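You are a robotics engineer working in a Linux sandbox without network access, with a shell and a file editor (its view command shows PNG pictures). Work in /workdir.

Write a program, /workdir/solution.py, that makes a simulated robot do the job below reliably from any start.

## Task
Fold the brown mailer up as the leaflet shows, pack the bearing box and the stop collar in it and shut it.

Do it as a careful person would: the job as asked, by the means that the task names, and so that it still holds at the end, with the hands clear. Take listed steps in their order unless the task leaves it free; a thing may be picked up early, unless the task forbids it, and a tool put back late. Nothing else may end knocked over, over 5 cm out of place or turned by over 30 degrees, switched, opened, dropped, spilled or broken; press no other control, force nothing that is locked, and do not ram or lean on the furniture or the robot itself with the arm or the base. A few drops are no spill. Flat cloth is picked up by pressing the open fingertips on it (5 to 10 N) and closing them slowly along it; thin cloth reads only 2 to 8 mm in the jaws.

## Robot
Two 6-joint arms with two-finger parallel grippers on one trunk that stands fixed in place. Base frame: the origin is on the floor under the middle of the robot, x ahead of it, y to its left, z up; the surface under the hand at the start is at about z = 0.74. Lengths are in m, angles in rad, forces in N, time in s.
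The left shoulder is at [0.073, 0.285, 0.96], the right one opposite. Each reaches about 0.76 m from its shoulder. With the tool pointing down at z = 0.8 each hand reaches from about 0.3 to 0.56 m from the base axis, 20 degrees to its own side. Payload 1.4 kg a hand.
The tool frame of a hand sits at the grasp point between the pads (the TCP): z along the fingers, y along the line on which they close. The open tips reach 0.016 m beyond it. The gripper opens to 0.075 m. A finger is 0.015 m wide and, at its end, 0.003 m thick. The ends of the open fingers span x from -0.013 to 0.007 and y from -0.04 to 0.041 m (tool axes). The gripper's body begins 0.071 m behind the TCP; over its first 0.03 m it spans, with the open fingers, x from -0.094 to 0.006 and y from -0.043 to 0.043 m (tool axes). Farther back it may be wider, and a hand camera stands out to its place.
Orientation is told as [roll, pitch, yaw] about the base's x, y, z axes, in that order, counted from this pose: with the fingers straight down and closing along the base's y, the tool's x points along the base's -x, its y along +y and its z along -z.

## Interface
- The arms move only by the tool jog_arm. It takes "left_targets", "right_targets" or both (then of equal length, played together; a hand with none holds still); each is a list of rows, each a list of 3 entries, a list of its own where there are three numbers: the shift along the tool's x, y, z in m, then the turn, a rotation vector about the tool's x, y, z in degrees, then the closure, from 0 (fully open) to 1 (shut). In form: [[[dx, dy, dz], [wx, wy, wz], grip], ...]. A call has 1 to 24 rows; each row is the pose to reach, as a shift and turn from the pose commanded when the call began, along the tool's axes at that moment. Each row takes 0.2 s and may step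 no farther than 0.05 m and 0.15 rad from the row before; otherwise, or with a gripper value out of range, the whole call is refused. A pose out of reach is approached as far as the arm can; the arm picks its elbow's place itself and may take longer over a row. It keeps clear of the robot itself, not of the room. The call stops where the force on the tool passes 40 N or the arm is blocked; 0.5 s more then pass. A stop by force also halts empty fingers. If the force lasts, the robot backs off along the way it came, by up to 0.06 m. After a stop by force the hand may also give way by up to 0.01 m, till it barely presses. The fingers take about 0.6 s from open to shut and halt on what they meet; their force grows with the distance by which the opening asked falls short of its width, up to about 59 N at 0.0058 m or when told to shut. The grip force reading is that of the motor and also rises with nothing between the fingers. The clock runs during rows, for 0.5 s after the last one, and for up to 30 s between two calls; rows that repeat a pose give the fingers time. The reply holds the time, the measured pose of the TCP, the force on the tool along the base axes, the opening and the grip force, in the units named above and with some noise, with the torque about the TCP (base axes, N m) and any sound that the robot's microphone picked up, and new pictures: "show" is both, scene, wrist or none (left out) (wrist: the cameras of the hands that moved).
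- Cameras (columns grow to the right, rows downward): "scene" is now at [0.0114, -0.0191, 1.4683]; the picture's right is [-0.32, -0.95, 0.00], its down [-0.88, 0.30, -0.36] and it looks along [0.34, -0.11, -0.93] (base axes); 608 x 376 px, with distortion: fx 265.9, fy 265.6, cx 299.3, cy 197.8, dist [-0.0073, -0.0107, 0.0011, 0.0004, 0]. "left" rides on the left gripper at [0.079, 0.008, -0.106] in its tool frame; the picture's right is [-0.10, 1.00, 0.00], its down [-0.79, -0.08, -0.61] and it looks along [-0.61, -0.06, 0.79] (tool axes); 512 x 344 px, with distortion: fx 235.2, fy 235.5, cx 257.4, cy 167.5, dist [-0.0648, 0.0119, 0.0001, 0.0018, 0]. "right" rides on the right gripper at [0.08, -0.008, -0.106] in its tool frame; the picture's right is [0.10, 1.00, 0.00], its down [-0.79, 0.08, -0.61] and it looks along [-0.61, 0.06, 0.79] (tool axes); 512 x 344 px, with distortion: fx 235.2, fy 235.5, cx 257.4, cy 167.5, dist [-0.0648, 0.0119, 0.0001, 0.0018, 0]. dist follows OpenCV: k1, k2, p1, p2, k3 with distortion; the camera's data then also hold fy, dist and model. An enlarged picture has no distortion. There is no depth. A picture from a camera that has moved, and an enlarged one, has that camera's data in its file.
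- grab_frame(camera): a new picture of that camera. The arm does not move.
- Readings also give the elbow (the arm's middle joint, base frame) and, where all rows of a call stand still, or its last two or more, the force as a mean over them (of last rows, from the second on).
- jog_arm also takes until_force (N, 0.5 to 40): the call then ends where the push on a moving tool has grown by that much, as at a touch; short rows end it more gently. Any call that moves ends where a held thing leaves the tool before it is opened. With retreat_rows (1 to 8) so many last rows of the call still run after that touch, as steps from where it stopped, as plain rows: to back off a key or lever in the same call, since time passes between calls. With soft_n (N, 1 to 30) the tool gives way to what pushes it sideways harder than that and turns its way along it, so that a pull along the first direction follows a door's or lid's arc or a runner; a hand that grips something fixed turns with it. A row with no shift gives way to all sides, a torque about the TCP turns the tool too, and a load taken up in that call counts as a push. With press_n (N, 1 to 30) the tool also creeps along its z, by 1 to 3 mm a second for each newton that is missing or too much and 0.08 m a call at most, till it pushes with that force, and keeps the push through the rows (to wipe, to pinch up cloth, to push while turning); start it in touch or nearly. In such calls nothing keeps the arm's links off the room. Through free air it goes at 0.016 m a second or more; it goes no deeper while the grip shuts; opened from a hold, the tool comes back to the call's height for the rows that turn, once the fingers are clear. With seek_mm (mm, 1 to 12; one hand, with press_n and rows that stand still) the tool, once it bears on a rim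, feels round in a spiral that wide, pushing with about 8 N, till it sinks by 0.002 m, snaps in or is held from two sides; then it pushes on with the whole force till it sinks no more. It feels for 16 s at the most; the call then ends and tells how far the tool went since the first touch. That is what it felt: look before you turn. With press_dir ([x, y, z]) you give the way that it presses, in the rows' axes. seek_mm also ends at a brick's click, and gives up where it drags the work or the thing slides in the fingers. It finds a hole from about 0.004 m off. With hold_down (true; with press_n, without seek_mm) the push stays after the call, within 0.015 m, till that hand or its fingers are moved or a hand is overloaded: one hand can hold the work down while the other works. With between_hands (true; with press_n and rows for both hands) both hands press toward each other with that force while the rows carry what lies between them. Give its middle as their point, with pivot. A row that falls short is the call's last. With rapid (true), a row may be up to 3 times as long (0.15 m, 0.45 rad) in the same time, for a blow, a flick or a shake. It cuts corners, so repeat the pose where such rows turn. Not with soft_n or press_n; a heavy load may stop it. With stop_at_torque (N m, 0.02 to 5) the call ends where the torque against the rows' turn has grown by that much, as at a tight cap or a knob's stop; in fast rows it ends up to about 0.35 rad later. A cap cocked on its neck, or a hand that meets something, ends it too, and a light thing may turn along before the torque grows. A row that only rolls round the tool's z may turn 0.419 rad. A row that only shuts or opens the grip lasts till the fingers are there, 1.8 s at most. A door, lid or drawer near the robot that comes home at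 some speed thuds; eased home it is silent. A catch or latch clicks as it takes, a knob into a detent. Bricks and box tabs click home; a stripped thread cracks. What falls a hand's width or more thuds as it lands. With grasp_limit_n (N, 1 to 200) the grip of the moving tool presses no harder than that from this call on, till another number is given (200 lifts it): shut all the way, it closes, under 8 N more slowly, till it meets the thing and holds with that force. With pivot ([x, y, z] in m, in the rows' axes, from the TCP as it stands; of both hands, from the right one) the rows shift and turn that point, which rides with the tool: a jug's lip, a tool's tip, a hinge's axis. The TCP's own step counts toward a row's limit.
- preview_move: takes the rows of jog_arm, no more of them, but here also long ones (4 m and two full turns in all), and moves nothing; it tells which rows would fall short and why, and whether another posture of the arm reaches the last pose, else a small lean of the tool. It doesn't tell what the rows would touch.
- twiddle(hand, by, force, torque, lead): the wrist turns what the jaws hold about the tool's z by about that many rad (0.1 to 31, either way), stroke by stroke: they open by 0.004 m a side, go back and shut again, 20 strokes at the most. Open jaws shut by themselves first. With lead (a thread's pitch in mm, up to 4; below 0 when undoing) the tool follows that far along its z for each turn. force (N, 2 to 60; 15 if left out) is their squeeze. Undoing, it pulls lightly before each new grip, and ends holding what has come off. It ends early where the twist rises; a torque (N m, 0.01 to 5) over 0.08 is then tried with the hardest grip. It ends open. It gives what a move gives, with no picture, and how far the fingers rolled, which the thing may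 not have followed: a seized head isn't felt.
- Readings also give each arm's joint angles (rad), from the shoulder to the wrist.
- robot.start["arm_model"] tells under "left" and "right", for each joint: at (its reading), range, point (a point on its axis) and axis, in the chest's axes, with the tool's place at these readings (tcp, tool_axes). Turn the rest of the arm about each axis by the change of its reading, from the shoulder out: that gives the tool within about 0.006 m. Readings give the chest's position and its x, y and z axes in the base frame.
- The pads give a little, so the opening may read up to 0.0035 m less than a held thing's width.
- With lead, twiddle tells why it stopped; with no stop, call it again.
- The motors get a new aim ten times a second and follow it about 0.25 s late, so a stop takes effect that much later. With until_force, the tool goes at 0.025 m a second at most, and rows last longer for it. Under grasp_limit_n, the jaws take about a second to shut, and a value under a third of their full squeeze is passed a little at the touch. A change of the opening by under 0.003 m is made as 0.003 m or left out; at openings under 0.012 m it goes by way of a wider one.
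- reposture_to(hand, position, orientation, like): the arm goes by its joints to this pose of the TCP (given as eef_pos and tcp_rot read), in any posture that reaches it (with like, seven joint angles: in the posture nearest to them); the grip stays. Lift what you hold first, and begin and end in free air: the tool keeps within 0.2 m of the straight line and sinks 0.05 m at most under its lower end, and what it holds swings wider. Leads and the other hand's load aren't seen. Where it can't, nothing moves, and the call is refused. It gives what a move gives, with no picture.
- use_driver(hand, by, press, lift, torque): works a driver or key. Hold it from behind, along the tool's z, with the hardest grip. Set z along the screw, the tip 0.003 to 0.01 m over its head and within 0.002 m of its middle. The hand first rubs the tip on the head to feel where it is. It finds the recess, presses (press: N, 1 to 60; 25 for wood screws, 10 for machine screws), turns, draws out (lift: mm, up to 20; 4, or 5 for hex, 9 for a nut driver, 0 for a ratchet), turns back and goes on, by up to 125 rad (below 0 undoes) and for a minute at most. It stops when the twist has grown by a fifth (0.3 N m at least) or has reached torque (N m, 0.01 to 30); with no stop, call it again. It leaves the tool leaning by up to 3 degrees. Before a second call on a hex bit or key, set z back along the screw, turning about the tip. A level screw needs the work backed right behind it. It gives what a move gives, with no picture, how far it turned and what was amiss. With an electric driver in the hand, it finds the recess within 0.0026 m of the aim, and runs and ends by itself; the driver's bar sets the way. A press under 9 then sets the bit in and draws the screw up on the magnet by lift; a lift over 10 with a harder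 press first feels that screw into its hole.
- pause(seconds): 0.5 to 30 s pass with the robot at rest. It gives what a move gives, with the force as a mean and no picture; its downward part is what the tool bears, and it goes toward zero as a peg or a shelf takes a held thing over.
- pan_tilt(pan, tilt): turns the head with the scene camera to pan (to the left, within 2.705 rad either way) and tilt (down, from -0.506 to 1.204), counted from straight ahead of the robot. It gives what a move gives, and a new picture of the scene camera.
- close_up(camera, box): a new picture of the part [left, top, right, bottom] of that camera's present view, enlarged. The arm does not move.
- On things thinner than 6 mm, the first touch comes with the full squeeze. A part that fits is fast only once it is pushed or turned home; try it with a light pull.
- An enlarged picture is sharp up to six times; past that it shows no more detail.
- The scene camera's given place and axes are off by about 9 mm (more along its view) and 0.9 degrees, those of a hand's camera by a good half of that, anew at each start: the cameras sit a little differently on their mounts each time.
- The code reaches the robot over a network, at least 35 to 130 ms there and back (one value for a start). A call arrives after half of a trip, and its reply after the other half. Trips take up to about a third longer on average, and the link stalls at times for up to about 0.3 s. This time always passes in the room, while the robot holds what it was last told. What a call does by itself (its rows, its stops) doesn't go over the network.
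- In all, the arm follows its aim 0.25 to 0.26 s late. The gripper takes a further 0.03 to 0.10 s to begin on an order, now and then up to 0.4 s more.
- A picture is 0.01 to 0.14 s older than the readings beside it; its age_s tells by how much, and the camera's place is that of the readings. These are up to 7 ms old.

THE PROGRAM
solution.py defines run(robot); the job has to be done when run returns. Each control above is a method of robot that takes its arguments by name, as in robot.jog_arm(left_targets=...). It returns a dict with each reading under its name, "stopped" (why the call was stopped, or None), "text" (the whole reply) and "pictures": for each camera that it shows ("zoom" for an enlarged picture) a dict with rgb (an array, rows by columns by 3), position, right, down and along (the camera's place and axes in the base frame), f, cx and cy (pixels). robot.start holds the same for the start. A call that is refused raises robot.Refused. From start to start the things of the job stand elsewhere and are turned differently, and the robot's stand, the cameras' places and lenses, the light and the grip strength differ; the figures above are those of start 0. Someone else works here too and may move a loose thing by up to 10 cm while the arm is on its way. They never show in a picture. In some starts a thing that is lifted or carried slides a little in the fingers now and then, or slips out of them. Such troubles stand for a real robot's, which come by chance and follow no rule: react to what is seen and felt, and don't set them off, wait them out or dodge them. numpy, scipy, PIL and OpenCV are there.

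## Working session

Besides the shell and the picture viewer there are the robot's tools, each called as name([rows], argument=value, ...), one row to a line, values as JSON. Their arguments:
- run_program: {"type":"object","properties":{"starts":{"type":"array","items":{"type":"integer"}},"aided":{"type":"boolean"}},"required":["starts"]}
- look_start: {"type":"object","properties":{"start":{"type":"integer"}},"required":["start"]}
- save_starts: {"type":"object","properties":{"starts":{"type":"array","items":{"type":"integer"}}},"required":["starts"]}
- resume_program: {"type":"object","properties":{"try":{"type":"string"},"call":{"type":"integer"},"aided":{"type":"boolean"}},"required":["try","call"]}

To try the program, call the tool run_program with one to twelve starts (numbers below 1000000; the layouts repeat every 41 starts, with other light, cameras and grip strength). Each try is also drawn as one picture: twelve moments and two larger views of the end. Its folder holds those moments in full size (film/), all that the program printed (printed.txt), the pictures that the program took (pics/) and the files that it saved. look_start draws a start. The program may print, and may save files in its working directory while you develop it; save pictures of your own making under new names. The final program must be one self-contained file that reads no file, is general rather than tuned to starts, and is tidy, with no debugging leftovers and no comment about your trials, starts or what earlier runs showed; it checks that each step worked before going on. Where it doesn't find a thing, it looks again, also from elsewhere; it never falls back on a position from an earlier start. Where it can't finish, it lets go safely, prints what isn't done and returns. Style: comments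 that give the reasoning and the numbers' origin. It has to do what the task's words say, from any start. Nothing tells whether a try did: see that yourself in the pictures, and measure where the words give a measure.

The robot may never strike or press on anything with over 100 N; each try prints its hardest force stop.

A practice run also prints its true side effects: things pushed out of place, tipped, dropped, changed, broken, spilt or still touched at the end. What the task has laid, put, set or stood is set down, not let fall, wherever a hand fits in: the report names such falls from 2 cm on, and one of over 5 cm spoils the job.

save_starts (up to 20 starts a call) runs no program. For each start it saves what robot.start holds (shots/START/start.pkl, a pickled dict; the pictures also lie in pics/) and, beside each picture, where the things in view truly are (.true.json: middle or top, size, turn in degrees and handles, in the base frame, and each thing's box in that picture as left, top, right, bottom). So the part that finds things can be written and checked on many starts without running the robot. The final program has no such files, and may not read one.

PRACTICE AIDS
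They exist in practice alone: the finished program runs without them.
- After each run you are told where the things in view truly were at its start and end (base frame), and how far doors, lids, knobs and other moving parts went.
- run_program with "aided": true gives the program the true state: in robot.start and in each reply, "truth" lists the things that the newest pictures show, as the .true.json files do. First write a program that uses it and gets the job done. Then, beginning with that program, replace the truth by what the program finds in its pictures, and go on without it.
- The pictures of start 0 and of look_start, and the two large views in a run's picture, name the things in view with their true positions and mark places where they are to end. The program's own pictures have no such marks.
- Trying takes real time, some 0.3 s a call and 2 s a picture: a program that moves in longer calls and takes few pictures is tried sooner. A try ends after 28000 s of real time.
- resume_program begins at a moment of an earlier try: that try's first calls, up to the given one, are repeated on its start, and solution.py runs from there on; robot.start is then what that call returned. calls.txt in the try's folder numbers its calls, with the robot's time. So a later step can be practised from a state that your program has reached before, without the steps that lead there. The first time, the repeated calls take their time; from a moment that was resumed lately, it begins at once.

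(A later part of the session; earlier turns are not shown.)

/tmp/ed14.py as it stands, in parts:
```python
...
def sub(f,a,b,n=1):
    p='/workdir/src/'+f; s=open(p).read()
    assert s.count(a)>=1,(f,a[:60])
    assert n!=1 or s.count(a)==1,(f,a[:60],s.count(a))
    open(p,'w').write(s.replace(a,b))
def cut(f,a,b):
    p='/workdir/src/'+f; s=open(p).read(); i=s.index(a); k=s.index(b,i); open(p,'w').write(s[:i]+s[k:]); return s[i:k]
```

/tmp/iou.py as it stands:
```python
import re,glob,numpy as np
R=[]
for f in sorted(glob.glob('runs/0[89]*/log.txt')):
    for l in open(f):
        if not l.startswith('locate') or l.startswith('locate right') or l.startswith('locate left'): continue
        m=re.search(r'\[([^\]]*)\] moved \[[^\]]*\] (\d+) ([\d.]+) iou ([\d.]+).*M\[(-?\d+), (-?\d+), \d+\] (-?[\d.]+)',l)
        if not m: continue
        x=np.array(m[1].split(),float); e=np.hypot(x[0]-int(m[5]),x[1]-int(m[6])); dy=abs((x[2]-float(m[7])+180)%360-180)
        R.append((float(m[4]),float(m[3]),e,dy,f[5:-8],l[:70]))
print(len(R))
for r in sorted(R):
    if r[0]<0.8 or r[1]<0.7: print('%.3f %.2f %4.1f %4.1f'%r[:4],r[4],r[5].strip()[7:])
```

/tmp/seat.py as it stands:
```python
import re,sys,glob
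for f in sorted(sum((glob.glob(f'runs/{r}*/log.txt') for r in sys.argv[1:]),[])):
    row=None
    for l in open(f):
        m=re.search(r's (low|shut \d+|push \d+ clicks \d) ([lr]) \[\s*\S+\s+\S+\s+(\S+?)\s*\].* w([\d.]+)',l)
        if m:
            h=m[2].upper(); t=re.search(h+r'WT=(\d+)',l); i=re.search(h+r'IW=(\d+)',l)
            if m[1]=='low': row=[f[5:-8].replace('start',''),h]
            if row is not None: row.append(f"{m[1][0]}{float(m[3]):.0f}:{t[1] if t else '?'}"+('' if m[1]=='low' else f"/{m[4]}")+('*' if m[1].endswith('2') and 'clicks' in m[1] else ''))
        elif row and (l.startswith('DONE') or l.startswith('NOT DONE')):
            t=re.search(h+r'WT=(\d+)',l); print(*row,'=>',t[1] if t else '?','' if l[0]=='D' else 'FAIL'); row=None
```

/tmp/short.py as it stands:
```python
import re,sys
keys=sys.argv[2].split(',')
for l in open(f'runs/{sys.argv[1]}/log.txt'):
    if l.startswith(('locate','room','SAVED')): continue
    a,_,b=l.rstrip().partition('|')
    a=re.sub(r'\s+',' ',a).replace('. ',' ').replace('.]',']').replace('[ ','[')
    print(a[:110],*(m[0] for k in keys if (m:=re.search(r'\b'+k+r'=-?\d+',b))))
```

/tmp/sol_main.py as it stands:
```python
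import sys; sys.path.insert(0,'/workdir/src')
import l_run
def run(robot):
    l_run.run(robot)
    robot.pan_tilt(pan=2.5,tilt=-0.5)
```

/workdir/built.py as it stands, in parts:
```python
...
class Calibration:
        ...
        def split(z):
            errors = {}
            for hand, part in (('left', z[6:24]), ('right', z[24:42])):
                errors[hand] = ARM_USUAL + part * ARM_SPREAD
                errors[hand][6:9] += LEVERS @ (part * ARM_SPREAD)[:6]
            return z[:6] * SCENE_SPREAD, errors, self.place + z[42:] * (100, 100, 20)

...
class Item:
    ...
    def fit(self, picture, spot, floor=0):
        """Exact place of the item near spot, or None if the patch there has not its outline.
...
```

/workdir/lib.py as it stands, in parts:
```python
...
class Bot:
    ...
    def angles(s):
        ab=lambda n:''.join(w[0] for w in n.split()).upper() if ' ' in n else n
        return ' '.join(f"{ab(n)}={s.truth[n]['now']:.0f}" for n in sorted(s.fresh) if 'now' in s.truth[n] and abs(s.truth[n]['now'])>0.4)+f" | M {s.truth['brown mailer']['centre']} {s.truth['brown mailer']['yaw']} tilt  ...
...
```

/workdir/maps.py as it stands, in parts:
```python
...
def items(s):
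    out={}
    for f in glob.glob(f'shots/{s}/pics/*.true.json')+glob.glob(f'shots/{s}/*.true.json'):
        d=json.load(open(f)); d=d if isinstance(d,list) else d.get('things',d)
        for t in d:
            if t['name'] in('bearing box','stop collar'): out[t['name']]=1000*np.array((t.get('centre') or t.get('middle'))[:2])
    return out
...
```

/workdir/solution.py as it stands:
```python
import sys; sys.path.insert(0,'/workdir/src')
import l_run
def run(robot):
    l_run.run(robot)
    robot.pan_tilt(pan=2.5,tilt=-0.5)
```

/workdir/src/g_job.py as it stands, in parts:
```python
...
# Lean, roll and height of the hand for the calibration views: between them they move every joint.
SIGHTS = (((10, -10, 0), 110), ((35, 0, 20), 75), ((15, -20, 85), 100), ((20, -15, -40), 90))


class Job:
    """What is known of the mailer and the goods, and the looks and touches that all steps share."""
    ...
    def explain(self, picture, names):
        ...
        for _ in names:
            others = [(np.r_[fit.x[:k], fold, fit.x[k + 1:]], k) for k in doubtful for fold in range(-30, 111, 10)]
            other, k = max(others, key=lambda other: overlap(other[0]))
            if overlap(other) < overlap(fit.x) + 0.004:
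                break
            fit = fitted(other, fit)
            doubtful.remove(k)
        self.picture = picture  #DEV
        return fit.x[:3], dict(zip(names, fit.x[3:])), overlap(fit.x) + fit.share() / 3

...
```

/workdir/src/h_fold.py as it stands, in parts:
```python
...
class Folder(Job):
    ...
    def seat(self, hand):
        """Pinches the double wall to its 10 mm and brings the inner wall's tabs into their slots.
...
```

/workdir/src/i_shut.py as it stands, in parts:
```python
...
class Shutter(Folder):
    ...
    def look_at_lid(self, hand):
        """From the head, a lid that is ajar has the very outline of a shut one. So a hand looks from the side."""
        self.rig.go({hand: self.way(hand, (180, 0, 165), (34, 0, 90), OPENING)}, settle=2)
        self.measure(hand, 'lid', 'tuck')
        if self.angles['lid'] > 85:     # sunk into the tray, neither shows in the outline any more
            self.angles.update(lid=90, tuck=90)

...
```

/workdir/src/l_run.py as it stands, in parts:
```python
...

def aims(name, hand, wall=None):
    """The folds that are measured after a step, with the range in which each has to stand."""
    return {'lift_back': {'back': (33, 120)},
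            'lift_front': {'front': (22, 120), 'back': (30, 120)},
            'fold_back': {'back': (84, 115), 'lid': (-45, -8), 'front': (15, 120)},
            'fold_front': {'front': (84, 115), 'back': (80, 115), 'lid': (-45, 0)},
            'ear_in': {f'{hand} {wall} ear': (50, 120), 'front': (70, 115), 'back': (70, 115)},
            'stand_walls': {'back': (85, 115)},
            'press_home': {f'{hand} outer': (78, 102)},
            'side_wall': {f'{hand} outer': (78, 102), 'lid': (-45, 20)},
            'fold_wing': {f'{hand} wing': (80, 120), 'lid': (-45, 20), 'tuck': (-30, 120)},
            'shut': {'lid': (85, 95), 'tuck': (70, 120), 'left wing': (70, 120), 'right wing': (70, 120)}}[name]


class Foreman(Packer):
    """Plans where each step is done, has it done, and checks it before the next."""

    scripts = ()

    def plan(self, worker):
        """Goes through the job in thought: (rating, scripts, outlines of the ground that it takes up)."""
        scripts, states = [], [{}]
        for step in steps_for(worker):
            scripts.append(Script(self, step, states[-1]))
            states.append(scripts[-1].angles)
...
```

```bash
cd /workdir; cat src/k_goods.py
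```

```text
from j_move import *  #DEV


# ---------------------------------------------------------------- handling the goods

def holding(spot, roll, pitch, floor=0):
    """Level jaws round a thing at spot, the hand pitched toward its camera, the tips 4 mm off the floor."""
    lean = (pitch * sin(roll), -pitch * cos(roll), roll)
    way = Way.at((*spot[:2], AHEAD), (0, 0, floor + 4 + 6 * abs(sin(pitch))), lean, OPENING)
    return way.but(way.point - 8 * way.pose[:3, 2] / way.pose[2, 2] * (1, 1, 0))    # the pads bear 8 mm up


class Packer(Mover):
    """Moves the goods out of the way, and later into the tray."""

    def card_gap(self, ways):
        """How far the open hand stays from the standing card at these waypoints."""
        card = np.vstack([apply(on_table(self.place) @ T, FACES[name]) for name, T in panel_poses(self.angles).items()])
        card = np.vstack([card[card[:, 2] > TABLE + 10], (0, 0, 0)])
        points = np.vstack([apply(inverse(way.pose), card) for way in ways])
        return min(box_gap(points, solid).min() for solid in hand_solids(OPENING))

    def grasp(self, hand, spot, rolls, pitch):
        """The best way to hold a thing at spot with one of these rolls: (merit, roll)."""
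        def merit(roll):
            ways = [holding(spot, roll, pitch).raised(height) for height in (0, 30, 60)]
            passing = [self.resting(hand).toward(ways[-1], share) for share in (0.4, 0.6, 0.8)]
            room = min(self.rig.room_along(hand, ways), self.card_gap(ways + passing) - 12, 40)
            return room - 0.2 * abs(pitch) - 0.05 * abs(roll)
        return max((merit(roll), roll) for roll in wrap(rolls))

    def access(self, item):
        """The merit of taking the item where it lies, for each hand and pitch."""
        return {(hand, pitch): self.grasp(hand, item.place, item.rolls(), pitch)[0]
                for hand in SIDE for pitch in (0, 20, -20, 35, -35)}

    def pick(self, item, hand, pitch):
        """Takes the item after a close look from above it; tells whether it is in the jaws."""
        rig, aimed = self.rig, item.place
        roll = self.grasp(hand, aimed, item.rolls(), pitch)[1]
        log('grasp', item.name, hand, aimed, roll, pitch, rig.truth.get(item.name, {}).get('centre'))
        rig.go({hand: holding(aimed, roll, pitch).raised(60)}, settle=1)
        if not self.see(item, rig.hand_picture(hand), aimed):
            self.rest(hand)
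            self.find(item)
            self.rest()
            return False
        change = item.place - aimed
        skew = 0 if item.round else (change[2] + 45) % 90 - 45
        if np.linalg.norm(change[:2]) > 15 or abs(skew) > 8:    # it has been moved, so the grasp is chosen anew
            return False
        way = holding(item.place, roll + skew, pitch)
        rig.go({hand: [way.raised(30), way]}, step=15, settle=1)
        self.st('down', hand)
        rig.gripping.add(hand)
        rig.go({hand: way}, settle=4, grasp_limit_n=item.squeeze)
        self.st('grip', hand)
        if not self.holds(item, hand):
            self.release(hand, OPENING, way.raised(60))
        return hand in rig.gripping

    def holds(self, item, hand):
        """The pads give, so the opening reads up to 3.5 mm less than the item's width."""
        return abs(self.rig.width(hand) - item.width + 1.5) < 4

    def release(self, hand, width, away):
        """Opens the jaws to width where the hand rests, and draws it away."""
        rig = self.rig
        rig.gripping.discard(hand)
        rig.go({hand: [rig.here(hand).but(width=width)] * 3 + [away.but(width=width)]}, step=20, grasp_limit_n=200)

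    def set_down(self, item, hand, goal):
        """Lowers the item to 4 mm beyond its floor, so that it stands there before the jaws open."""
        self.rig.go({hand: goal.raised(12)}, step=15)
        self.st('carried', hand)
        if not self.holds(item, hand):
            raise Missed(f'the {item.name} has slipped out')
        self.rig.go({hand: goal.raised(-4)}, step=6, settle=1)
        self.st('set', hand)

    def carry(self, item, hand, path, step):
        """Takes the item along the path and sets it down at its end; after a stop, where it came from."""
        rig, source = self.rig, self.rig.way[hand]
        try:
            rig.go({hand: path[:-1]}, step=step, settle=1)
            self.st('over', hand)
            self.set_down(item, hand, path[-1])
        except Missed:
            if self.holds(item, hand):
                height = max(rig.point(hand)[2], path[-2].point[2]) - source.point[2]
                rig.go({hand: [path[-2], source.raised(height)]}, step=20)
                self.set_down(item, hand, source)
            raise

    def free_spot(self, item, busy):
        """The nearest spot off the busy ground that is well on the bench, in plain view and in easy reach."""
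        bench, points = self.rig.bench, self.spots.points
        stretch = np.hypot(points[:, 0] - 60, abs(points[:, 1]) - 300)
        wants = [busy(points) - 60, bench.margin(points) - 70, points[:, 0] - 320, 500 - stretch,
                 bench.leaflet_gap(np.column_stack([points, np.full(len(points), TABLE)])) - 100]
        wants += [np.linalg.norm(points - other.place[:2], axis=1) - 150 for other in self.items if other is not item]
        return points[np.argmax(np.minimum(wants, 0).sum(0) - 0.1 * np.linalg.norm(points - item.place[:2], axis=1))]

    def carrying_height(self, item, spot):
        """Just clear of the bench, where a slip does no harm, unless the other item lies in the way."""
        line = np.linspace(item.place[:2], spot[:2], 30)
        gap = min(np.linalg.norm(line - other.place[:2], axis=1).min() for other in self.items if other is not item)
        return 14 if gap > 90 else 36

    def park(self, item, spot):
        """Moves the item to a spot on the bench, and looks where it has come to lie."""
        rig, rolls = self.rig, np.arange(-90, 91, 30)
        choices, at_item = zip(*self.access(item).items())
        # A spot beyond the reach of the hand that gets at the item takes a stop between the arms.
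        for spot in (spot, vec(self.place[0], 0)):
            merits = np.minimum(at_item, [self.grasp(hand, spot, rolls, pitch)[0] for hand, pitch in choices])
            if merits.max() > min(0, max(at_item) - 5):
                break
        if merits.max() < -10:
            raise Failed(f'no hand can get at the {item.name}')
        hand, pitch = choices[merits.argmax()]
        if self.pick(item, hand, pitch):
            goal = holding(spot, self.grasp(hand, spot, rolls, pitch)[1], pitch)
            height = self.carrying_height(item, spot)
            self.carry(item, hand, [rig.way[hand].raised(height), goal.raised(height), goal], 20)
            self.release(hand, OPENING, goal.raised(60))
            item.place = vec(*spot, 0)
            if not self.see(item, rig.hand_picture(hand), spot):
                self.rest(hand)
                self.find(item)
        self.rest(hand)

    def berthing(self, item, hand):
        """The waypoints over the tray and in it by which a hand sets the item into its own half."""
        aside, roll, pitch = item.berth
        berth = vec(-SIDE[hand] * aside, 0, 0)
        # If the other item has come to lie in that half of the tray, this one is set on top of it.
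        floor = CARD + sum(other.height for other in self.items
                           if other.inside is not None and np.linalg.norm(other.inside - berth[:2]) < 49)
        goal = holding(apply(on_table(self.place), berth), self.place[2] - AHEAD - SIDE[hand] * roll, pitch, floor)
        return goal.but(goal.point + 90 * (UP + 0.4 * (goal.pose[:3, 2] / goal.pose[2, 2] - UP))), goal

    def packing(self):
        """The hands' part in packing. It is only rehearsed, to choose the tray's place for it."""
        for item in self.items:
            self.rig.go({hand: list(self.berthing(item, hand)) for hand in SIDE})

    def packing_hand(self, item):
        """The hand that gets best at the item, pitched as the tray needs it: (merit, hand)."""
        return max((self.grasp(hand, item.place, item.rolls(), item.berth[2])[0], hand) for hand in SIDE)

    def carrying(self, item, hand):
        """The path to over the tray. It stays low, where a slip does no harm, until it is beside the tray."""
        way, (over, goal) = self.rig.way[hand], self.berthing(item, hand)
        side = np.sign(apply(inverse(on_table(self.place)), way.point)[0])

        def by(spot):
            beside = way.but(vec(*spot[:2], way.point[2])).raised(self.carrying_height(item, spot))
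            turned = goal.but(beside.point)
            return [way.raised(beside.point[2] - way.point[2]), beside, turned, turned.toward(goal, 0.25).raised(80), over]

        def merit(path):
            ways = [a.toward(b, share) for a, b in zip(path, path[1:]) for share in (0, 0.25, 0.5, 0.75)]
            length = np.linalg.norm(np.diff([way.point for way in path], axis=0), axis=1).sum()
            return min(self.rig.room_along(hand, ways), self.card_gap(ways) - 5, 20) - 0.02 * length
        spots = apply(on_table(self.place), block((250 * side, 300 * side), (-45, -15, 20, 55), (0,)))
        path = max(map(by, (way.point, *spots)), key=merit)
        log('carry', path[1].point, round(merit(path)))
        return path

    def stow(self, item):
        """Sets the item into the tray. There the jaws have room to open by 7 mm only."""
        hand = self.packing_hand(item)[1]
        over, goal = self.berthing(item, hand)
        if self.pick(item, hand, item.berth[2]):
            self.carry(item, hand, self.carrying(item, hand) + [goal], 30)
            self.release(hand, item.width + 7, over)
        self.rest(hand)

    def packed(self, item):
        """Looks into the tray for the item."""
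        picture = self.rig.close_up(apply(on_table(self.place), block((-110, 110), (-70, 70), (0, WALL))))
        spot = item.place if self.see(item, picture, self.place, CARD) else item.spot(picture, self.rig.bench, self.place)
        if spot is not None:
            x, y, _ = apply(inverse(on_table(self.place)), (*spot[:2], 0))
            log('packed?', item.name, round(x), round(y), self.rig.truth.get(item.name, {}).get('centre'))
            if abs(x) < 75 and abs(y) < 50:
                item.place, item.inside = vec(*spot[:2], 0), vec(x, y)
        return item.inside is not None
```

```bash
cd /workdir; cat > /tmp/rng.py <<'E'
import re,glob,ast,collections,numpy as np
D=collections.defaultdict(list)
ab=lambda n:''.join(w[0] for w in n.split()).upper()
for f in sorted(sum((glob.glob(f'runs/{r}*/log.txt') for r in ('085','087','088','094','096')),[])):
    for l in open(f):
        m=re.match(r'(NOT )?DONE (\(.*?\)) (\{.*?\})',l)
        if m:
            st=ast.literal_eval(m[2]); v=ast.literal_eval(m[3])
            for k,x in v.items(): D[st[0],k.replace('left ','').replace('right ','')].append(x)
for k,v in D.items():
    v=sorted(v); print(k,len(v),v[:4],v[len(v)//2],v[-4:])
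E
python /tmp/rng.py; grep -h "^locate right\|^locate left" runs/09[46]*/log.txt | cut -c7-105
```

```text
('lift_back', 'back') 39 [0, 0, 0, 0] 53 [55, 56, 56, 56]
('lift_front', 'front') 41 [0, 6, 9, 10] 38 [40, 40, 40, 41]
('lift_front', 'back') 41 [36, 36, 38, 38] 41 [47, 48, 48, 48]
('fold_back', 'back') 39 [-5, 94, 94, 94] 96 [98, 100, 102, 102]
('fold_back', 'lid') 39 [-30, -29, -29, -29] -24 [0, 0, 3, 112]
('fold_back', 'front') 39 [30, 34, 34, 34] 35 [37, 37, 37, 38]
('fold_front', 'front') 35 [85, 85, 86, 86] 91 [96, 98, 98, 105]
('fold_front', 'back') 35 [93, 93, 93, 94] 95 [97, 97, 98, 98]
('fold_front', 'lid') 35 [-31, -30, -29, -28] -24 [-21, -20, -19, -19]
('ear_in', 'back ear') 70 [80, 81, 81, 81] 86 [90, 90, 90, 91]
('ear_in', 'front') 144 [76, 76, 77, 78] 88 [107, 108, 110, 113]
('ear_in', 'back') 144 [75, 76, 76, 76] 81 [87, 88, 88, 89]
('ear_in', 'front ear') 74 [-38, -38, 85, 85] 85 [85, 85, 85, 85]
('stand_walls', 'back') 35 [89, 89, 89, 90] 92 [93, 94, 94, 94]
('side_wall', 'outer') 76 [0, 0, 0, 0] 90 [91, 91, 91, 100]
('side_wall', 'lid') 76 [-29, -29, -28, -28] -23 [-20, -20, -19, -19]
('press_home', 'outer') 67 [88, 89, 89, 89] 90 [91, 91, 91, 100]
('fold_wing', 'wing') 64 [90, 90, 90, 90] 91 [93, 93, 94, 94]
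('fold_wing', 'lid') 64 [-24, -24, -23, -23] -20 [-19, -18, -18, -17]
('fold_wing', 'tuck') 64 [-20, -15, -12, 2] 8 [12, 12, 12, 13]
('shut', 'lid') 34 [-23, 43, 90, 90] 90 [90, 90, 90, 93]
('shut', 'tuck') 34 [35, 53, 90, 90] 90 [90, 90, 90, 90]
('shut', 'wing') 30 [90, 90, 90, 90] 91 [93, 93, 94, 94]
 right ('lid', 'tuck') [361.  -26.2 -91.2  84.3  91.4] moved [-2.2  1.1  0.2] 207 0.8 iou 0.945 | B
 right ('lid', 'tuck') [361.7 -26.2 -91.3 109.3  91.4] moved [-1.6  1.1  0.1] 185 0.86 iou 0.957 | 
 right ('lid', 'tuck') [375.7 -25.9 -91.5  86.2  91.3] moved [-0.4  3.2  0.4] 216 0.82 iou 0.948 | 
 right ('lid', 'tuck') [375.7 -25.9 -91.5  86.2  92.2] moved [-0.4  3.2  0.3] 215 0.82 iou 0.948 | 
 right ('lid', 'tuck') [352.6 -12.  -86.4  85.2  91.8] moved [-3.4  0.5  0.3] 220 0.82 iou 0.94 | B
 right ('lid', 'tuck') [353.2 -12.  -86.4 109.8  91.8] moved [-2.8  0.6  0.3] 185 0.86 iou 0.952 | 
 right ('lid', 'tuck') [385.9 -10.9 -88.4  85.   92.4] moved [-0.   1.8  0.4] 210 0.81 iou 0.934 | 
 right ('lid', 'tuck') [386.6 -10.8 -88.5 112.   92.4] moved [0.7 1.9 0.3] 177 0.83 iou 0.944 | BW=
 left ('lid', 'tuck') [371.6   1.8 -94.6  87.6  90.4] moved [-4.2  2.3 -1.5] 211 0.84 iou 0.967 | B
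 right ('lid', 'tuck') [366.6 -29.5 -90.5 108.9  90. ] moved [-2.2  0.9  0.2] 181 0.87 iou 0.955 | 
 right ('lid', 'tuck') [411.8   1.6 -89.1  85.3  91.2] moved [-2.5  1.9  0.6] 238 0.88 iou 0.944 | 
 right ('lid', 'tuck') [412.3   1.6 -89.3 109.4  91.2] moved [-2.   1.9  0.3] 190 0.89 iou 0.95 | B
 left ('lid', 'tuck') [396.3  26.  -87.6  85.   92.5] moved [-4.2 -1.4 -0.3] 221 0.83 iou 0.963 | B
 left ('lid', 'tuck') [396.3  26.1 -87.6  85.1  96.1] moved [-4.2 -1.3 -0.3] 220 0.83 iou 0.961 | B
 right ('lid', 'tuck') [353.5 -10.8 -86.4 112.8  90.2] moved [-1.   0.5  0.6] 158 0.77 iou 0.8 | BW
 right ('lid', 'tuck') [398.6  16.6 -88.6  85.   90.9] moved [-2.3  4.4  0.2] 214 0.8 iou 0.943 | B
 right ('lid', 'tuck') [399.1  16.5 -88.7 110.5  90.9] moved [-1.8  4.3  0.2] 186 0.87 iou 0.955 | 
 right ('lid', 'tuck') [381.8   2.6 -86.   87.2  89.9] moved [-4.3  0.5  1.5] 222 0.9 iou 0.949 | B
 right ('lid', 'tuck') [369.1  -9.7 -89.2 115.6  90. ] moved [-2.4  4.3  0.1] 181 0.86 iou 0.948 | 
 right ('lid', 'tuck') [368.8  -9.7 -89.1 110.8  82. ] moved [-2.6  4.3  0.2] 182 0.85 iou 0.953 | 
 right ('lid', 'tuck') [374.6 -24.9 -92.   85.5  89. ] moved [-2.7  2.2  0.6] 231 0.87 iou 0.941 | 
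 right ('lid', 'tuck') [375.2 -25.  -92.3 108.4  89. ] moved [-2.1  2.1  0.3] 186 0.88 iou 0.949 | 
 right ('lid', 'tuck') [351.2   6.1 -84.7  82.5  91.4] moved [-1.4  5.   0. ] 201 0.77 iou 0.931 | 
 right ('lid', 'tuck') [351.3   6.  -84.7 111.3  91.4] moved [-1.4  5.   0.1] 158 0.71 iou 0.942 | 
 right ('lid', 'tuck') [370.9 -16.4 -88.8  85.9  88.4] moved [-4.9  0.5  1. ] 214 0.85 iou 0.952 | 
```

```bash
cd /workdir; sed -n '/    def on(/,/^$/p' src/h_fold.py; sed -n '/    def on(/,+12p' src/h_fold.py | tail -6; grep -H "DONE ('ear_in'" runs/08[578]*/log.txt runs/09[46]*/log.txt | grep -E "'front': (9[6-9]|1[01][0-9])" | sed -E "s/\/log.txt//; s/\|.* FW=([0-9]+).*/FW=\1/; s/\|.*//" | cut -c6-150; grep -H "DONE ('fold_front'" runs/08[578]*/log.txt runs/09[46]*/log.txt | sed -E "s/.*'front': ([0-9]+).*\|.* FW=([0-9]+).*/\1:\2/; s/.*'front': ([0-9]+).*/\1:?/" | tr '\n' ' '
```

```text
    def on(self, name, x, y, z=0, **angles):
        """A point of a panel's flat outline in the mailer frame, and the way that folds the panel."""
        T = panel_poses({**self.angles, **{n.replace('_', ' '): a for n, a in angles.items()}})[name]
        return apply(T, (x, y, z)), T[:3, 2]


        path(fold) is the fingertip's waypoint at that angle, with a unit force the way that folds.
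        The arm gives way by 6 mm to the newton, so the force is found on the way: what the tip lags
        is added, at a little under the arm's 0.17 N/mm. Over most newtons, the flap has jammed."""
        rig, angles = self.rig, np.arange(start - 20, end + 20.0)
        track, reached = np.array([path(a).point for a in angles]), start
085_start0:DONE ('ear_in', 'left', 'front') {'left front ear': 85, 'front': 98, 'back': 79} 
085_start12:DONE ('ear_in', 'left', 'front') {'left front ear': 85, 'front': 107, 'back': 81} 
085_start3:DONE ('ear_in', 'right', 'back') {'right back ear': 83, 'front': 97, 'back': 87} 
085_start3:DONE ('ear_in', 'left', 'back') {'left back ear': 86, 'front': 98, 'back': 83} 
087_start12:DONE ('ear_in', 'left', 'front') {'left front ear': 85, 'front': 103, 'back': 81} 
087_start19:DONE ('ear_in', 'left', 'front') {'left front ear': 85, 'front': 101, 'back': 80} 
087_start46:DONE ('ear_in', 'right', 'back') {'right back ear': 85, 'front': 105, 'back': 87} 
087_start46:DONE ('ear_in', 'left', 'back') {'left back ear': 87, 'front': 105, 'back': 83} 
087_start46:DONE ('ear_in', 'right', 'front') {'right front ear': 85, 'front': 101, 'back': 83} 
087_start46:DONE ('ear_in', 'left', 'front') {'left front ear': 85, 'front': 113, 'back': 83} 
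087_start55:DONE ('ear_in', 'right', 'back') {'right back ear': 89, 'front': 98, 'back': 84} FW=94
087_start55:DONE ('ear_in', 'left', 'back') {'left back ear': 89, 'front': 97, 'back': 80} 
087_start55:DONE ('ear_in', 'left', 'front') {'left front ear': 85, 'front': 97, 'back': 80} 
094_start20:DONE ('ear_in', 'left', 'front') {'left front ear': 85, 'front': 110, 'back': 83} 
094_start23:DONE ('ear_in', 'left', 'front') {'left front ear': 85, 'front': 97, 'back': 77} 
094_start25:DONE ('ear_in', 'left', 'front') {'left front ear': 85, 'front': 108, 'back': 81} 
094_start27:DONE ('ear_in', 'left', 'front') {'left front ear': 85, 'front': 96, 'back': 79} 
096_start52:DONE ('ear_in', 'right', 'back') {'right back ear': 81, 'front': 96, 'back': 88} 
096_start52:DONE ('ear_in', 'left', 'back') {'left back ear': 88, 'front': 96, 'back': 81} 
096_start52:DONE ('ear_in', 'left', 'front') {'left front ear': 85, 'front': 101, 'back': 81} 
096_start53:DONE ('ear_in', 'left', 'front') {'left front ear': 85, 'front': 102, 'back': 83} 
93:? 90:? 86:? 92:? 94:? 85:? 98:? 92:? 91:? 91:? 93:? 88:? 88:? 86:? 90:? 93:? 105:? 98:? 94:? 95:? 93:? 93:? 89:? 91:? 89:? 88:? 94:? 85:? 91:? 91:? 86:? 87:? 96:? 87:? 89:? 
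```

```bash
cd /workdir; cat > /tmp/e3.py <<'E'
exec(open('/tmp/ed14.py').read())
G='g_job.py'; I='i_shut.py'; L='l_run.py'
sub(G,'''(20, -15, -40), 90))
''','''(20, -15, -40), 90))
# The farthest that a fold stands by itself. Seen edge-on, or sunk into the tray, it may be fitted beyond that.
FARTHEST = {'front': 94, 'back': 96, 'lid': 90, 'left outer': 90, 'right outer': 90}
''')
sub(G,"        return fit.x[:3], dict(zip(names, fit.x[3:])), overlap","        angles = {name: min(fold, FARTHEST.get(name, 110)) for name, fold in zip(names, fit.x[3:])}\n        return fit.x[:3], angles, overlap")
sub(I,'''        if self.angles['lid'] > 85:     # sunk into the tray, neither shows in the outline any more
''','''        if self.angles['lid'] > 78:     # a shut lid reads up to 8 degrees less, and hides its tuck
''')
cut(L,"def aims(","\n\nclass Foreman")
sub(L,"\n\nclass Foreman",'''def aims(name, hand, wall=None):
    """The folds that are measured after a step, with the range in which each has to stand.

    The limits lie between what a good fold reads and where one ends that the finger has lost."""
    def over(least):
        return least, 180
    return {'lift_back': {'back': over(33)},
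            'lift_front': {'front': over(22), 'back': over(28)},
            'fold_back': {'back': over(84), 'lid': (-45, -8), 'front': over(15)},
            'fold_front': {'front': over(76), 'back': over(80), 'lid': (-45, 0)},
            'ear_in': {f'{hand} {wall} ear': over(50), 'front': over(55), 'back': over(55)},
            'stand_walls': {'back': over(85)},
            'side_wall': {f'{hand} outer': over(78), 'lid': (-45, 20)},
            'press_home': {f'{hand} outer': over(78)},
            'fold_wing': {f'{hand} wing': over(80), 'lid': (-45, 20), 'tuck': over(-45)},
            'shut': {'lid': over(85), 'tuck': over(70), 'left wing': over(70), 'right wing': over(70)}}[name]
\n\nclass Foreman''')
E
python /tmp/e3.py; python build.py; cat src/j_move.py | sed -n '110,260p'
```

```text
attributes only stored: set()
2452 lines; over 132: []
# Places worth trying. Near yaw -90 the steps that need both arms far out leave little leeway.
PLACES = block(range(290, 471, 10), range(-120, 121, 15), (-125, -115, -106, *range(-100, -79, 2), -74, -65, -55))
ROOMY = 22      # mm of clearance to plan with: slides end up to 5 mm off, and the mailer creeps


class Mover(Shutter):
    """Slides the mailer about: no one place on the bench lets the arms reach every fold."""

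    def map_reach(self):
        """Notes where on the bench each hand can set an upright fingertip down."""
        self.spots = Grid((100, -700), (720, 720), 20)
        points = np.column_stack([self.spots.points, np.full(len(self.spots.points), TABLE)])
        self.reach = {}
        for hand in SIDE:
            ways = [upright(hand, point) for point in points]
            room = np.minimum(*(self.rig.room(hand, np.array([way.raised(z).pose for way in ways]), 0) for z in (0, 60)))
            self.reach[hand] = np.minimum(room, self.rig.bench.margin(points)).reshape(self.spots.shape)

    def choose_place(self, scripts, near):
        """The place that serves the most of the coming steps: (place, its clearance, how many it serves)."""
        # The side flaps' ends must stay in reach there, or the mailer could not be slid on from it.
        ends = [self.spots.lookup(self.reach[hand], apply(on_table(PLACES), (-227 * s, 0, 0))) for hand, s in SIDE.items()]
        places = PLACES[np.minimum(*ends) >= min(20, np.minimum(*ends).max())]
        least, count = np.full(len(places), np.inf), 0
        for script in scripts:
            room = np.minimum(least, script.room(self.rig, places, -25 if count == 0 else 0))
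            good = room >= (min(ROOMY, room.max()) if count == 0 else min(ROOMY, least.max()))
            if not good.any():
                break
            places, least, count = places[good], room[good], count + 1
        best = np.argmax(np.minimum(least, 30) - 0.03 * remoteness(places, near))
        return places[best], least[best], count

    def plan_stroke(self, place, angles, goal, obstacles=()):
        """The slide that brings the mailer closest to goal: (places on the way, a grip for each hand)."""
        bench, start, end = self.rig.bench, apply(on_table(place), MIDDLE), apply(on_table(goal), MIDDLE)
        changes = np.array([(*(far * (end - start) + aside)[:2], share * wrap(goal[2] - place[2]))
                            for far in (1, 0.5, 0) for share in (1, 0.75, 0.5, 0.35, 0.2, 0.1, 0)
                            for aside in block((0, -25, 25, -60, 60), (0, -50, 50), (0,))])
        paths = vec(*start[:2], place[2]) + changes[:, None] * np.linspace(0, 1, 10)[:, None]
        paths[..., :2] = apply(on_table(paths), -MIDDLE)[..., :2]
        frames = on_table(paths)
        card = apply(frames, apply(inverse(on_table(place)), np.vstack(footprint(place, angles))))
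        gap = bench.leaflet_gap(card).min(-1)
        for obstacle in obstacles:
            gap = np.minimum(gap, np.linalg.norm(card[..., :2] - obstacle[:2], axis=-1).min(-1) - 40)
        support = bench.margin(apply(frames, MIDDLE))
        fine = ((gap >= np.minimum(gap[:, :1] - 2, 10)) & (support >= np.minimum(support[:, :1] - 4, 70))).all(1)
        best = (remoteness(place, goal), None)
        for grips in GRIPS:
            if all(abs(angles.get(grip[4], 0)) < 12 for grip in grips):
                left, right = (apply(frames, (*grip[:2], 0)) for grip in grips)
                room = np.minimum(self.spots.lookup(self.reach['left'], left), self.spots.lookup(self.reach['right'], right))
                room = np.minimum(room, left[..., 1] - right[..., 1] - 30).min(1)      # the arms must not cross
                cost = np.where(fine & (room > 10), remoteness(paths[:, -1], goal) - 0.05 * np.minimum(room, 40), np.inf)
                if cost.min() < best[0] - 4 * (best[1] is None):
                    best = (cost.min(), (paths[cost.argmin()], dict(zip(SIDE, grips))))
        return best[1]

    def plan_strokes(self, place, angles, goal):
        """All slides from place to goal, as far as any can be found."""
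        strokes = []
        while len(strokes) < 8 and remoteness(place, goal) > 10 and (stroke := self.plan_stroke(place, angles, goal)):
            strokes.append(stroke)
            place = stroke[0][-1]
        return strokes

    def slide(self, path, grips):
        """Two fingertips squeeze the blank between them with 3 N and take it along the path."""
        rig, frames = self.rig, on_table(path)

        def tips(k, back, z, squeeze=0, down=0, drag=None):
            ways = {}
            for hand, (x, y, inward, _, _) in grips.items():
                spot, across = vec(x, y, 0), vec(*grips[OTHER[hand]][:2], 0) - (x, y, 0)
                force = squeeze * frames[k, :3, :3] @ unit(across) - down * UP + (drag[hand] if drag else 0)
                point = apply(frames[k], spot - back * vec(cos(inward), sin(inward), 0) + z * UP)
                ways[hand] = upright(hand, point).but(force=force)
            return ways

        def go(*rows, **options):
            rig.go({hand: [row[hand] for row in rows] for hand in SIDE}, **options)
        go(tips(0, 14, 110 if self.angles else 60), tips(0, 14, 10))
        go(tips(0, 14, -1, 0, 2), tips(0, 0, -1, 4, 2), step=7, settle=1)
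        self.st('in')
        # Joints and fingertips lose 1 to 3 N to friction: the least is added at once, the rest as the tips lag.
        tracks = {hand: apply(frames @ inverse(frames[0]), rig.point(hand)) * (1, 1, 0) for hand in SIDE}
        drags = [{hand: 1.2 * unit(track[k] - track[k - 1] + 1e-6) for hand, track in tracks.items()} for k in range(len(path))]
        go(*(tips(k, 0, -1, 3, 2, drags[k]) for k in range(1, len(path))), step=12, settle=1)
        drag = drags[-1]
        for _ in range(5):
            lag = {hand: track[-1] - rig.point(hand) * (1, 1, 0) for hand, track in tracks.items()}
            line = unit(tracks['left'][-1] - tracks['right'][-1])
            slack = line * ((lag['left'] - lag['right']) @ line) / 2       # mere squeeze
            lag = {hand: lag[hand] - s * slack for hand, s in SIDE.items()}
            log('  lag', *(v[:2].round() for v in lag.values()))
            if max(map(np.linalg.norm, lag.values())) < 3:
                break
            drag = {hand: drag[hand] + 0.17 * lag[hand] for hand in SIDE}
            go(tips(-1, 0, -1, 3, 2, drag), step=6, settle=1)
        self.place = path[-1]
        self.st('slid')
        go(tips(-1, 0, 0), tips(-1, 10, 8), tips(-1, 14, 110 if self.angles else 60), step=20)

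    def drag(self, goal):
        """Takes the tray to goal by its front wall."""
        rig, hand = self.rig, 'right' if self.place[1] + goal[1] < 60 else 'left'

        def astride():
            return self.way(hand, (30, -WALL_Y, 42), (12, -3, 90), 40)
        rig.go({hand: astride().raised(60)})
        rig.go({hand: astride()}, step=15)
        rig.gripping.add(hand)
        rig.go({hand: astride()}, settle=4, grasp_limit_n=25)
        self.st('front wall', hand)
        pull = unit(np.r_[goal[:2] - self.place[:2], 0] + 1e-6)
        self.place = np.array(goal, float)
        rig.go({hand: astride().but(force=0.6 * pull)}, step=10, settle=2)
        self.st('dragged', hand)
        rig.gripping.discard(hand)
        rig.go({hand: rig.here(hand)}, settle=3, grasp_limit_n=200)
        self.let_go(hand, (10, 0, 70))
```

```bash
cd /workdir; cp /tmp/sol_main.py solution.py; cp -r src /tmp/src_096
```

```text
(no output)
```

run_program(starts=[41,43,56,57,58,59,60,68,85,90], aided=true)

```text
start 41: the program ran to its end; ended at 1026 s after 524 calls; force stops 0; side effects: none; picture: runs/097_start41/film.png
truly, at the start (base frame, m): brown mailer middle [0.36, -0.095, 0.741], turned -21.0 degrees; bearing box middle [0.224, 0.201, 0.749], turned -160.0 degrees; brown mailer inside top [0.361, -0.091, 0.743], turned -21.0 degrees; stop collar middle [0.279, -0.403, 0.748], turned -154.0 degrees; brown mailer left back ear middle [0.283, 0.027, 0.741], turned to 0.0 degrees (shut 90.0, open 0.0); brown mailer left outer wall middle [0.243, -0.051, 0.741], turned to -0.0 degrees (shut 90.0, open 0.0); brown mailer left wall top middle [0.21, -0.039, 0.741], turned to -0.0 degrees (shut 90.0, open 0.0); brown mailer left inner wall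 middle [0.178, -0.027, 0.741], turned to 0.0 degrees (shut 90.0, open 0.0); brown mailer left lid wing middle [0.323, 0.106, 0.741], turned to 0.0 degrees (shut 90.0, open 0.0); brown mailer back wall middle [0.391, -0.012, 0.741], turned to -0.0 degrees (shut 90.0, open 0.0); brown mailer front wall middle [0.329, -0.177, 0.741], turned to 0.0 degrees (shut 90.0, open 0.0); brown mailer left front ear middle [0.222, -0.136, 0.741], turned to -0.0 degrees (shut 90.0, open 0.0); brown mailer lid middle [0.421, 0.068, 0.741], turned to -0.0 degrees (shut 90.0, open 0.0); brown mailer right front ear middle [0.437, -0.217, 0.741], turned to -0.0 degrees (shut 90.0, open 0.0); brown mailer right outer wall middle [0.477, -0.139, 0.741], turned to -0.0 degrees (shut 90.0, open 0.0); brown mailer tuck flap middle [0.45, 0.146, 0.741], turned to -0.0 degrees (shut 90.0, open 0.0)
truly, at the end (base frame, m): brown mailer middle [0.359, -0.029, 0.741], turned -91.0 degrees; bearing box middle [0.349, -0.006, 0.752], turned 89.0 degrees; brown mailer right wall top middle [0.357, -0.119, 0.805], turned to 87.3 degrees (shut 90.0, open 0.0); brown mailer left wall top middle [0.361, 0.061, 0.805], turned to 87.1 degrees (shut 90.0, open 0.0); brown mailer right outer wall middle [0.357, -0.123, 0.773], turned to 89.6 degrees (shut 90.0, open 0.0); brown mailer left outer wall middle [0.361, 0.064, 0.773], turned to 89.6 degrees (shut 90.0, open 0.0); brown mailer right front ear middle [0.325, -0.119, 0.772], turned to 89.5 degrees (shut 90.0, open 0.0); brown mailer left front ear middle [0.329, 0.062, 0.772], turned to 89.5 degrees (shut 90.0, open 0.0); brown mailer right inner wall middle [0.357, -0.116, 0.774], turned to 92.0 degrees (shut 90.0, open 0.0); brown mailer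 right lid wing middle [0.358, -0.111, 0.779], turned to 91.6 degrees (shut 90.0, open 0.0); brown mailer left inner wall middle [0.361, 0.057, 0.774], turned to 92.2 degrees (shut 90.0, open 0.0); brown mailer left lid wing middle [0.362, 0.053, 0.779], turned to 90.5 degrees (shut 90.0, open 0.0); brown mailer lid middle [0.359, -0.029, 0.802], turned to 91.2 degrees (shut 90.0, open 0.0); brown mailer front wall middle [0.302, -0.028, 0.773], turned to 89.2 degrees (shut 90.0, open 0.0); brown mailer tuck flap middle [0.305, -0.028, 0.772], turned to 88.4 degrees (shut 90.0, open 0.0); brown mailer back wall middle [0.415, -0.03, 0.773], turned to 91.2 degrees (shut 90.0, open 0.0)
truly, parts that move: brown mailer left back ear turns from 90 (shut) to 0 (open) degrees: 0 at the start, -78.8 to 163.3 on the way, 89.5 at the end; brown mailer left outer wall turns from 90 (shut) to 0 (open) degrees: -0 at the start, -2 to 90.4 on the way, 89.6 at the end; brown mailer left wall top turns from 90 (shut) to 0 (open) degrees: -0 at the start, -0.5 to 98 on the way, 87.1 at the end; brown mailer left inner wall turns from 90 (shut) to 0 (open) degrees: 0 at the start, 0 to 110.9 on the way, 92.2 at the end; brown mailer left lid wing turns from 90 (shut) to 0 (open) degrees: 0 at the start, 0 to 169.2 on the way, 90.5 at the end; brown mailer back wall turns from 90 (shut) to 0 (open) degrees: -0 at the start, -0 to 162.6 on the way, 91.2 at the end; brown mailer front wall turns from 90 (shut) to 0 (open) degrees: 0 at the start, 0 to 162.1 on the way, 89.2 at the end; brown mailer left front ear turns from 90 (shut) to 0 (open) degrees: -0 at the start, -73.7 to 161.1 on the way, 89.5 at the end
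The mailer is folded, packed and shut.

start 43: the program ran to its end; ended at 1001 s after 543 calls; force stops 0; side effects: none; picture: runs/097_start43/film.png
truly, at the start (base frame, m): brown mailer middle [0.293, -0.071, 0.741], turned -122.0 degrees; bearing box middle [0.292, 0.217, 0.749], turned -45.0 degrees; brown mailer inside top [0.297, -0.073, 0.743], turned -122.0 degrees; stop collar middle [0.341, -0.411, 0.748], turned 61.0 degrees; brown mailer left front ear middle [0.282, 0.072, 0.741], turned to -0.0 degrees (shut 90.0, open 0.0); brown mailer front wall middle [0.219, -0.024, 0.741], turned to 0.0 degrees (shut 90.0, open 0.0); brown mailer left outer wall middle [0.36, 0.034, 0.741], turned to -0.0 degrees (shut 90.0, open 0.0); brown mailer left wall top middle [0.379, 0.064, 0.741], turned to 0.0 degrees (shut 90.0, open 0.0); brown mailer left inner wall middle [0.398, 0.093, 0.741], turned to 0.0 degrees (shut 90.0, open 0.0); brown mailer left back ear middle [0.428, -0.021, 0.741], turned to 0.0 degrees (shut 90.0, open 0.0); brown mailer back wall middle [0.368, -0.119, 0.741], turned to -0.0 degrees (shut 90.0, open 0.0); brown mailer right front ear middle [0.159, -0.122, 0.741], turned to -0.0 degrees (shut 90.0, open 0.0); brown mailer right back ear middle [0.305, -0.215, 0.741], turned to 0.0 degrees (shut 90.0, open 0.0); brown mailer right outer wall middle [0.226, -0.177, 0.741], turned to -0.0 degrees (shut 90.0, open 0.0); brown mailer right lid wing middle [0.384, -0.254, 0.741], turned to 0.0 degrees (shut 90.0, open 0.0); brown mailer right wall top middle [0.208, -0.206, 0.741], turned to 0.0 degrees (shut 90.0, open 0.0)
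truly, at the end (base frame, m): brown mailer middle [0.355, -0.001, 0.741], turned -93.0 degrees; brown mailer left wall top middle [0.36, 0.089, 0.805], turned to 88.6 degrees (shut 90.0, open 0.0); brown mailer right wall top middle [0.351, -0.091, 0.805], turned to 88.0 degrees (shut 90.0, open 0.0); brown mailer left outer wall middle [0.36, 0.092, 0.773], turned to 89.6 degrees (shut 90.0, open 0.0); brown mailer left front ear middle [0.328, 0.09, 0.772], turned to 89.5 degrees (shut 90.0, open 0.0); brown mailer right outer wall middle [0.35, -0.095, 0.773], turned to 89.6 degrees (shut 90.0, open 0.0); brown mailer left inner wall middle [0.359, 0.085, 0.774], turned to 90.7 degrees (shut 90.0, open 0.0); brown mailer left lid wing middle [0.36, 0.08, 0.779], turned to 92.4 degrees (shut 90.0, open 0.0); brown mailer right front ear middle [0.319, -0.09, 0.772], turned to 89.5 degrees (shut 90.0, open 0.0); brown mailer right lid wing middle [0.352, -0.083, 0.779], turned to 90.2 degrees (shut 90.0, open 0.0); brown mailer right inner wall middle [0.351, -0.087, 0.774], turned to 91.3 degrees (shut 90.0, open 0.0); brown mailer lid middle [0.355, -0.001, 0.802], turned to 91.2 degrees (shut 90.0, open 0.0); brown mailer front wall middle [0.298, 0.002, 0.773], turned to 89.2 degrees (shut 90.0, open 0.0); brown mailer tuck flap middle [0.301, 0.001, 0.772], turned to 88.4 degrees (shut 90.0, open 0.0); brown mailer back wall middle [0.411, -0.004, 0.773], turned to 91.2 degrees (shut 90.0, open 0.0)
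truly, parts that move: brown mailer left front ear turns from 90 (shut) to 0 (open) degrees: -0 at the start, -70.7 to 169.9 on the way, 89.5 at the end; brown mailer front wall turns from 90 (shut) to 0 (open) degrees: 0 at the start, 0 to 159.4 on the way, 89.2 at the end; brown mailer left outer wall turns from 90 (shut) to 0 (open) degrees: -0 at the start, -2.8 to 90.4 on the way, 89.6 at the end; brown mailer left wall top turns from 90 (shut) to 0 (open) degrees: 0 at the start, -0.3 to 98 on the way, 88.6 at the end; brown mailer left inner wall turns from 90 (shut) to 0 (open) degrees: 0 at the start, -0.1 to 108.2 on the way, 90.7 at the end; brown mailer left back ear turns from 90 (shut) to 0 (open) degrees: 0 at the start, -78.8 to 166 on the way, 89.5 at the end; brown mailer back wall turns from 90 (shut) to 0 (open) degrees: -0 at the start, -0 to 162.6 on the way, 91.2 at the end; brown mailer right front ear turns from 90 (shut) to 0 (open) degrees: -0 at the start, -70.7 to 167.1 on the way, 89.5 at the end
ear_in has not worked: left front ear at 85 degrees, front at 80 degrees, back at 78 degrees
The mailer is folded, packed and shut.

start 56: the program ran to its end; ended at 1049 s after 552 calls; force stops 0; side effects: none; picture: runs/097_start56/film.png
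truly, at the start (base frame, m): brown mailer middle [0.259, -0.116, 0.741], turned -60.0 degrees; bearing box middle [0.312, 0.119, 0.749], turned 51.0 degrees; brown mailer inside top [0.263, -0.114, 0.743], turned -60.0 degrees; stop collar middle [0.243, -0.358, 0.748], turned -69.0 degrees; brown mailer left back ear middle [0.277, 0.027, 0.741], turned to 0.0 degrees (shut 90.0, open 0.0); brown mailer left outer wall middle [0.197, -0.008, 0.741], turned to -0.0 degrees (shut 90.0, open 0.0); brown mailer left wall top middle [0.179, 0.023, 0.741], turned to 0.0 degrees (shut 90.0, open 0.0); brown mailer right inner wall middle [0.356, -0.284, 0.741], turned to 0.0 degrees (shut 90.0, open 0.0); brown mailer back wall middle [0.336, -0.072, 0.741], turned to -0.0 degrees (shut 90.0, open 0.0); brown mailer left lid wing middle [0.358, 0.063, 0.741], turned to 0.0 degrees (shut 90.0, open 0.0); brown mailer left inner wall middle [0.162, 0.052, 0.741], turned to 0.0 degrees (shut 90.0, open 0.0); brown mailer right wall top middle [0.339, -0.254, 0.741], turned to 0.0 degrees (shut 90.0, open 0.0); brown mailer right front ear middle [0.242, -0.259, 0.741], turned to -0.0 degrees (shut 90.0, open 0.0); brown mailer lid middle [0.41, -0.028, 0.741], turned to -0.0 degrees (shut 90.0, open 0.0); brown mailer right outer wall middle [0.322, -0.224, 0.741], turned to -0.0 degrees (shut 90.0, open 0.0); brown mailer front wall middle [0.183, -0.16, 0.741], turned to 0.0 degrees (shut 90.0, open 0.0)
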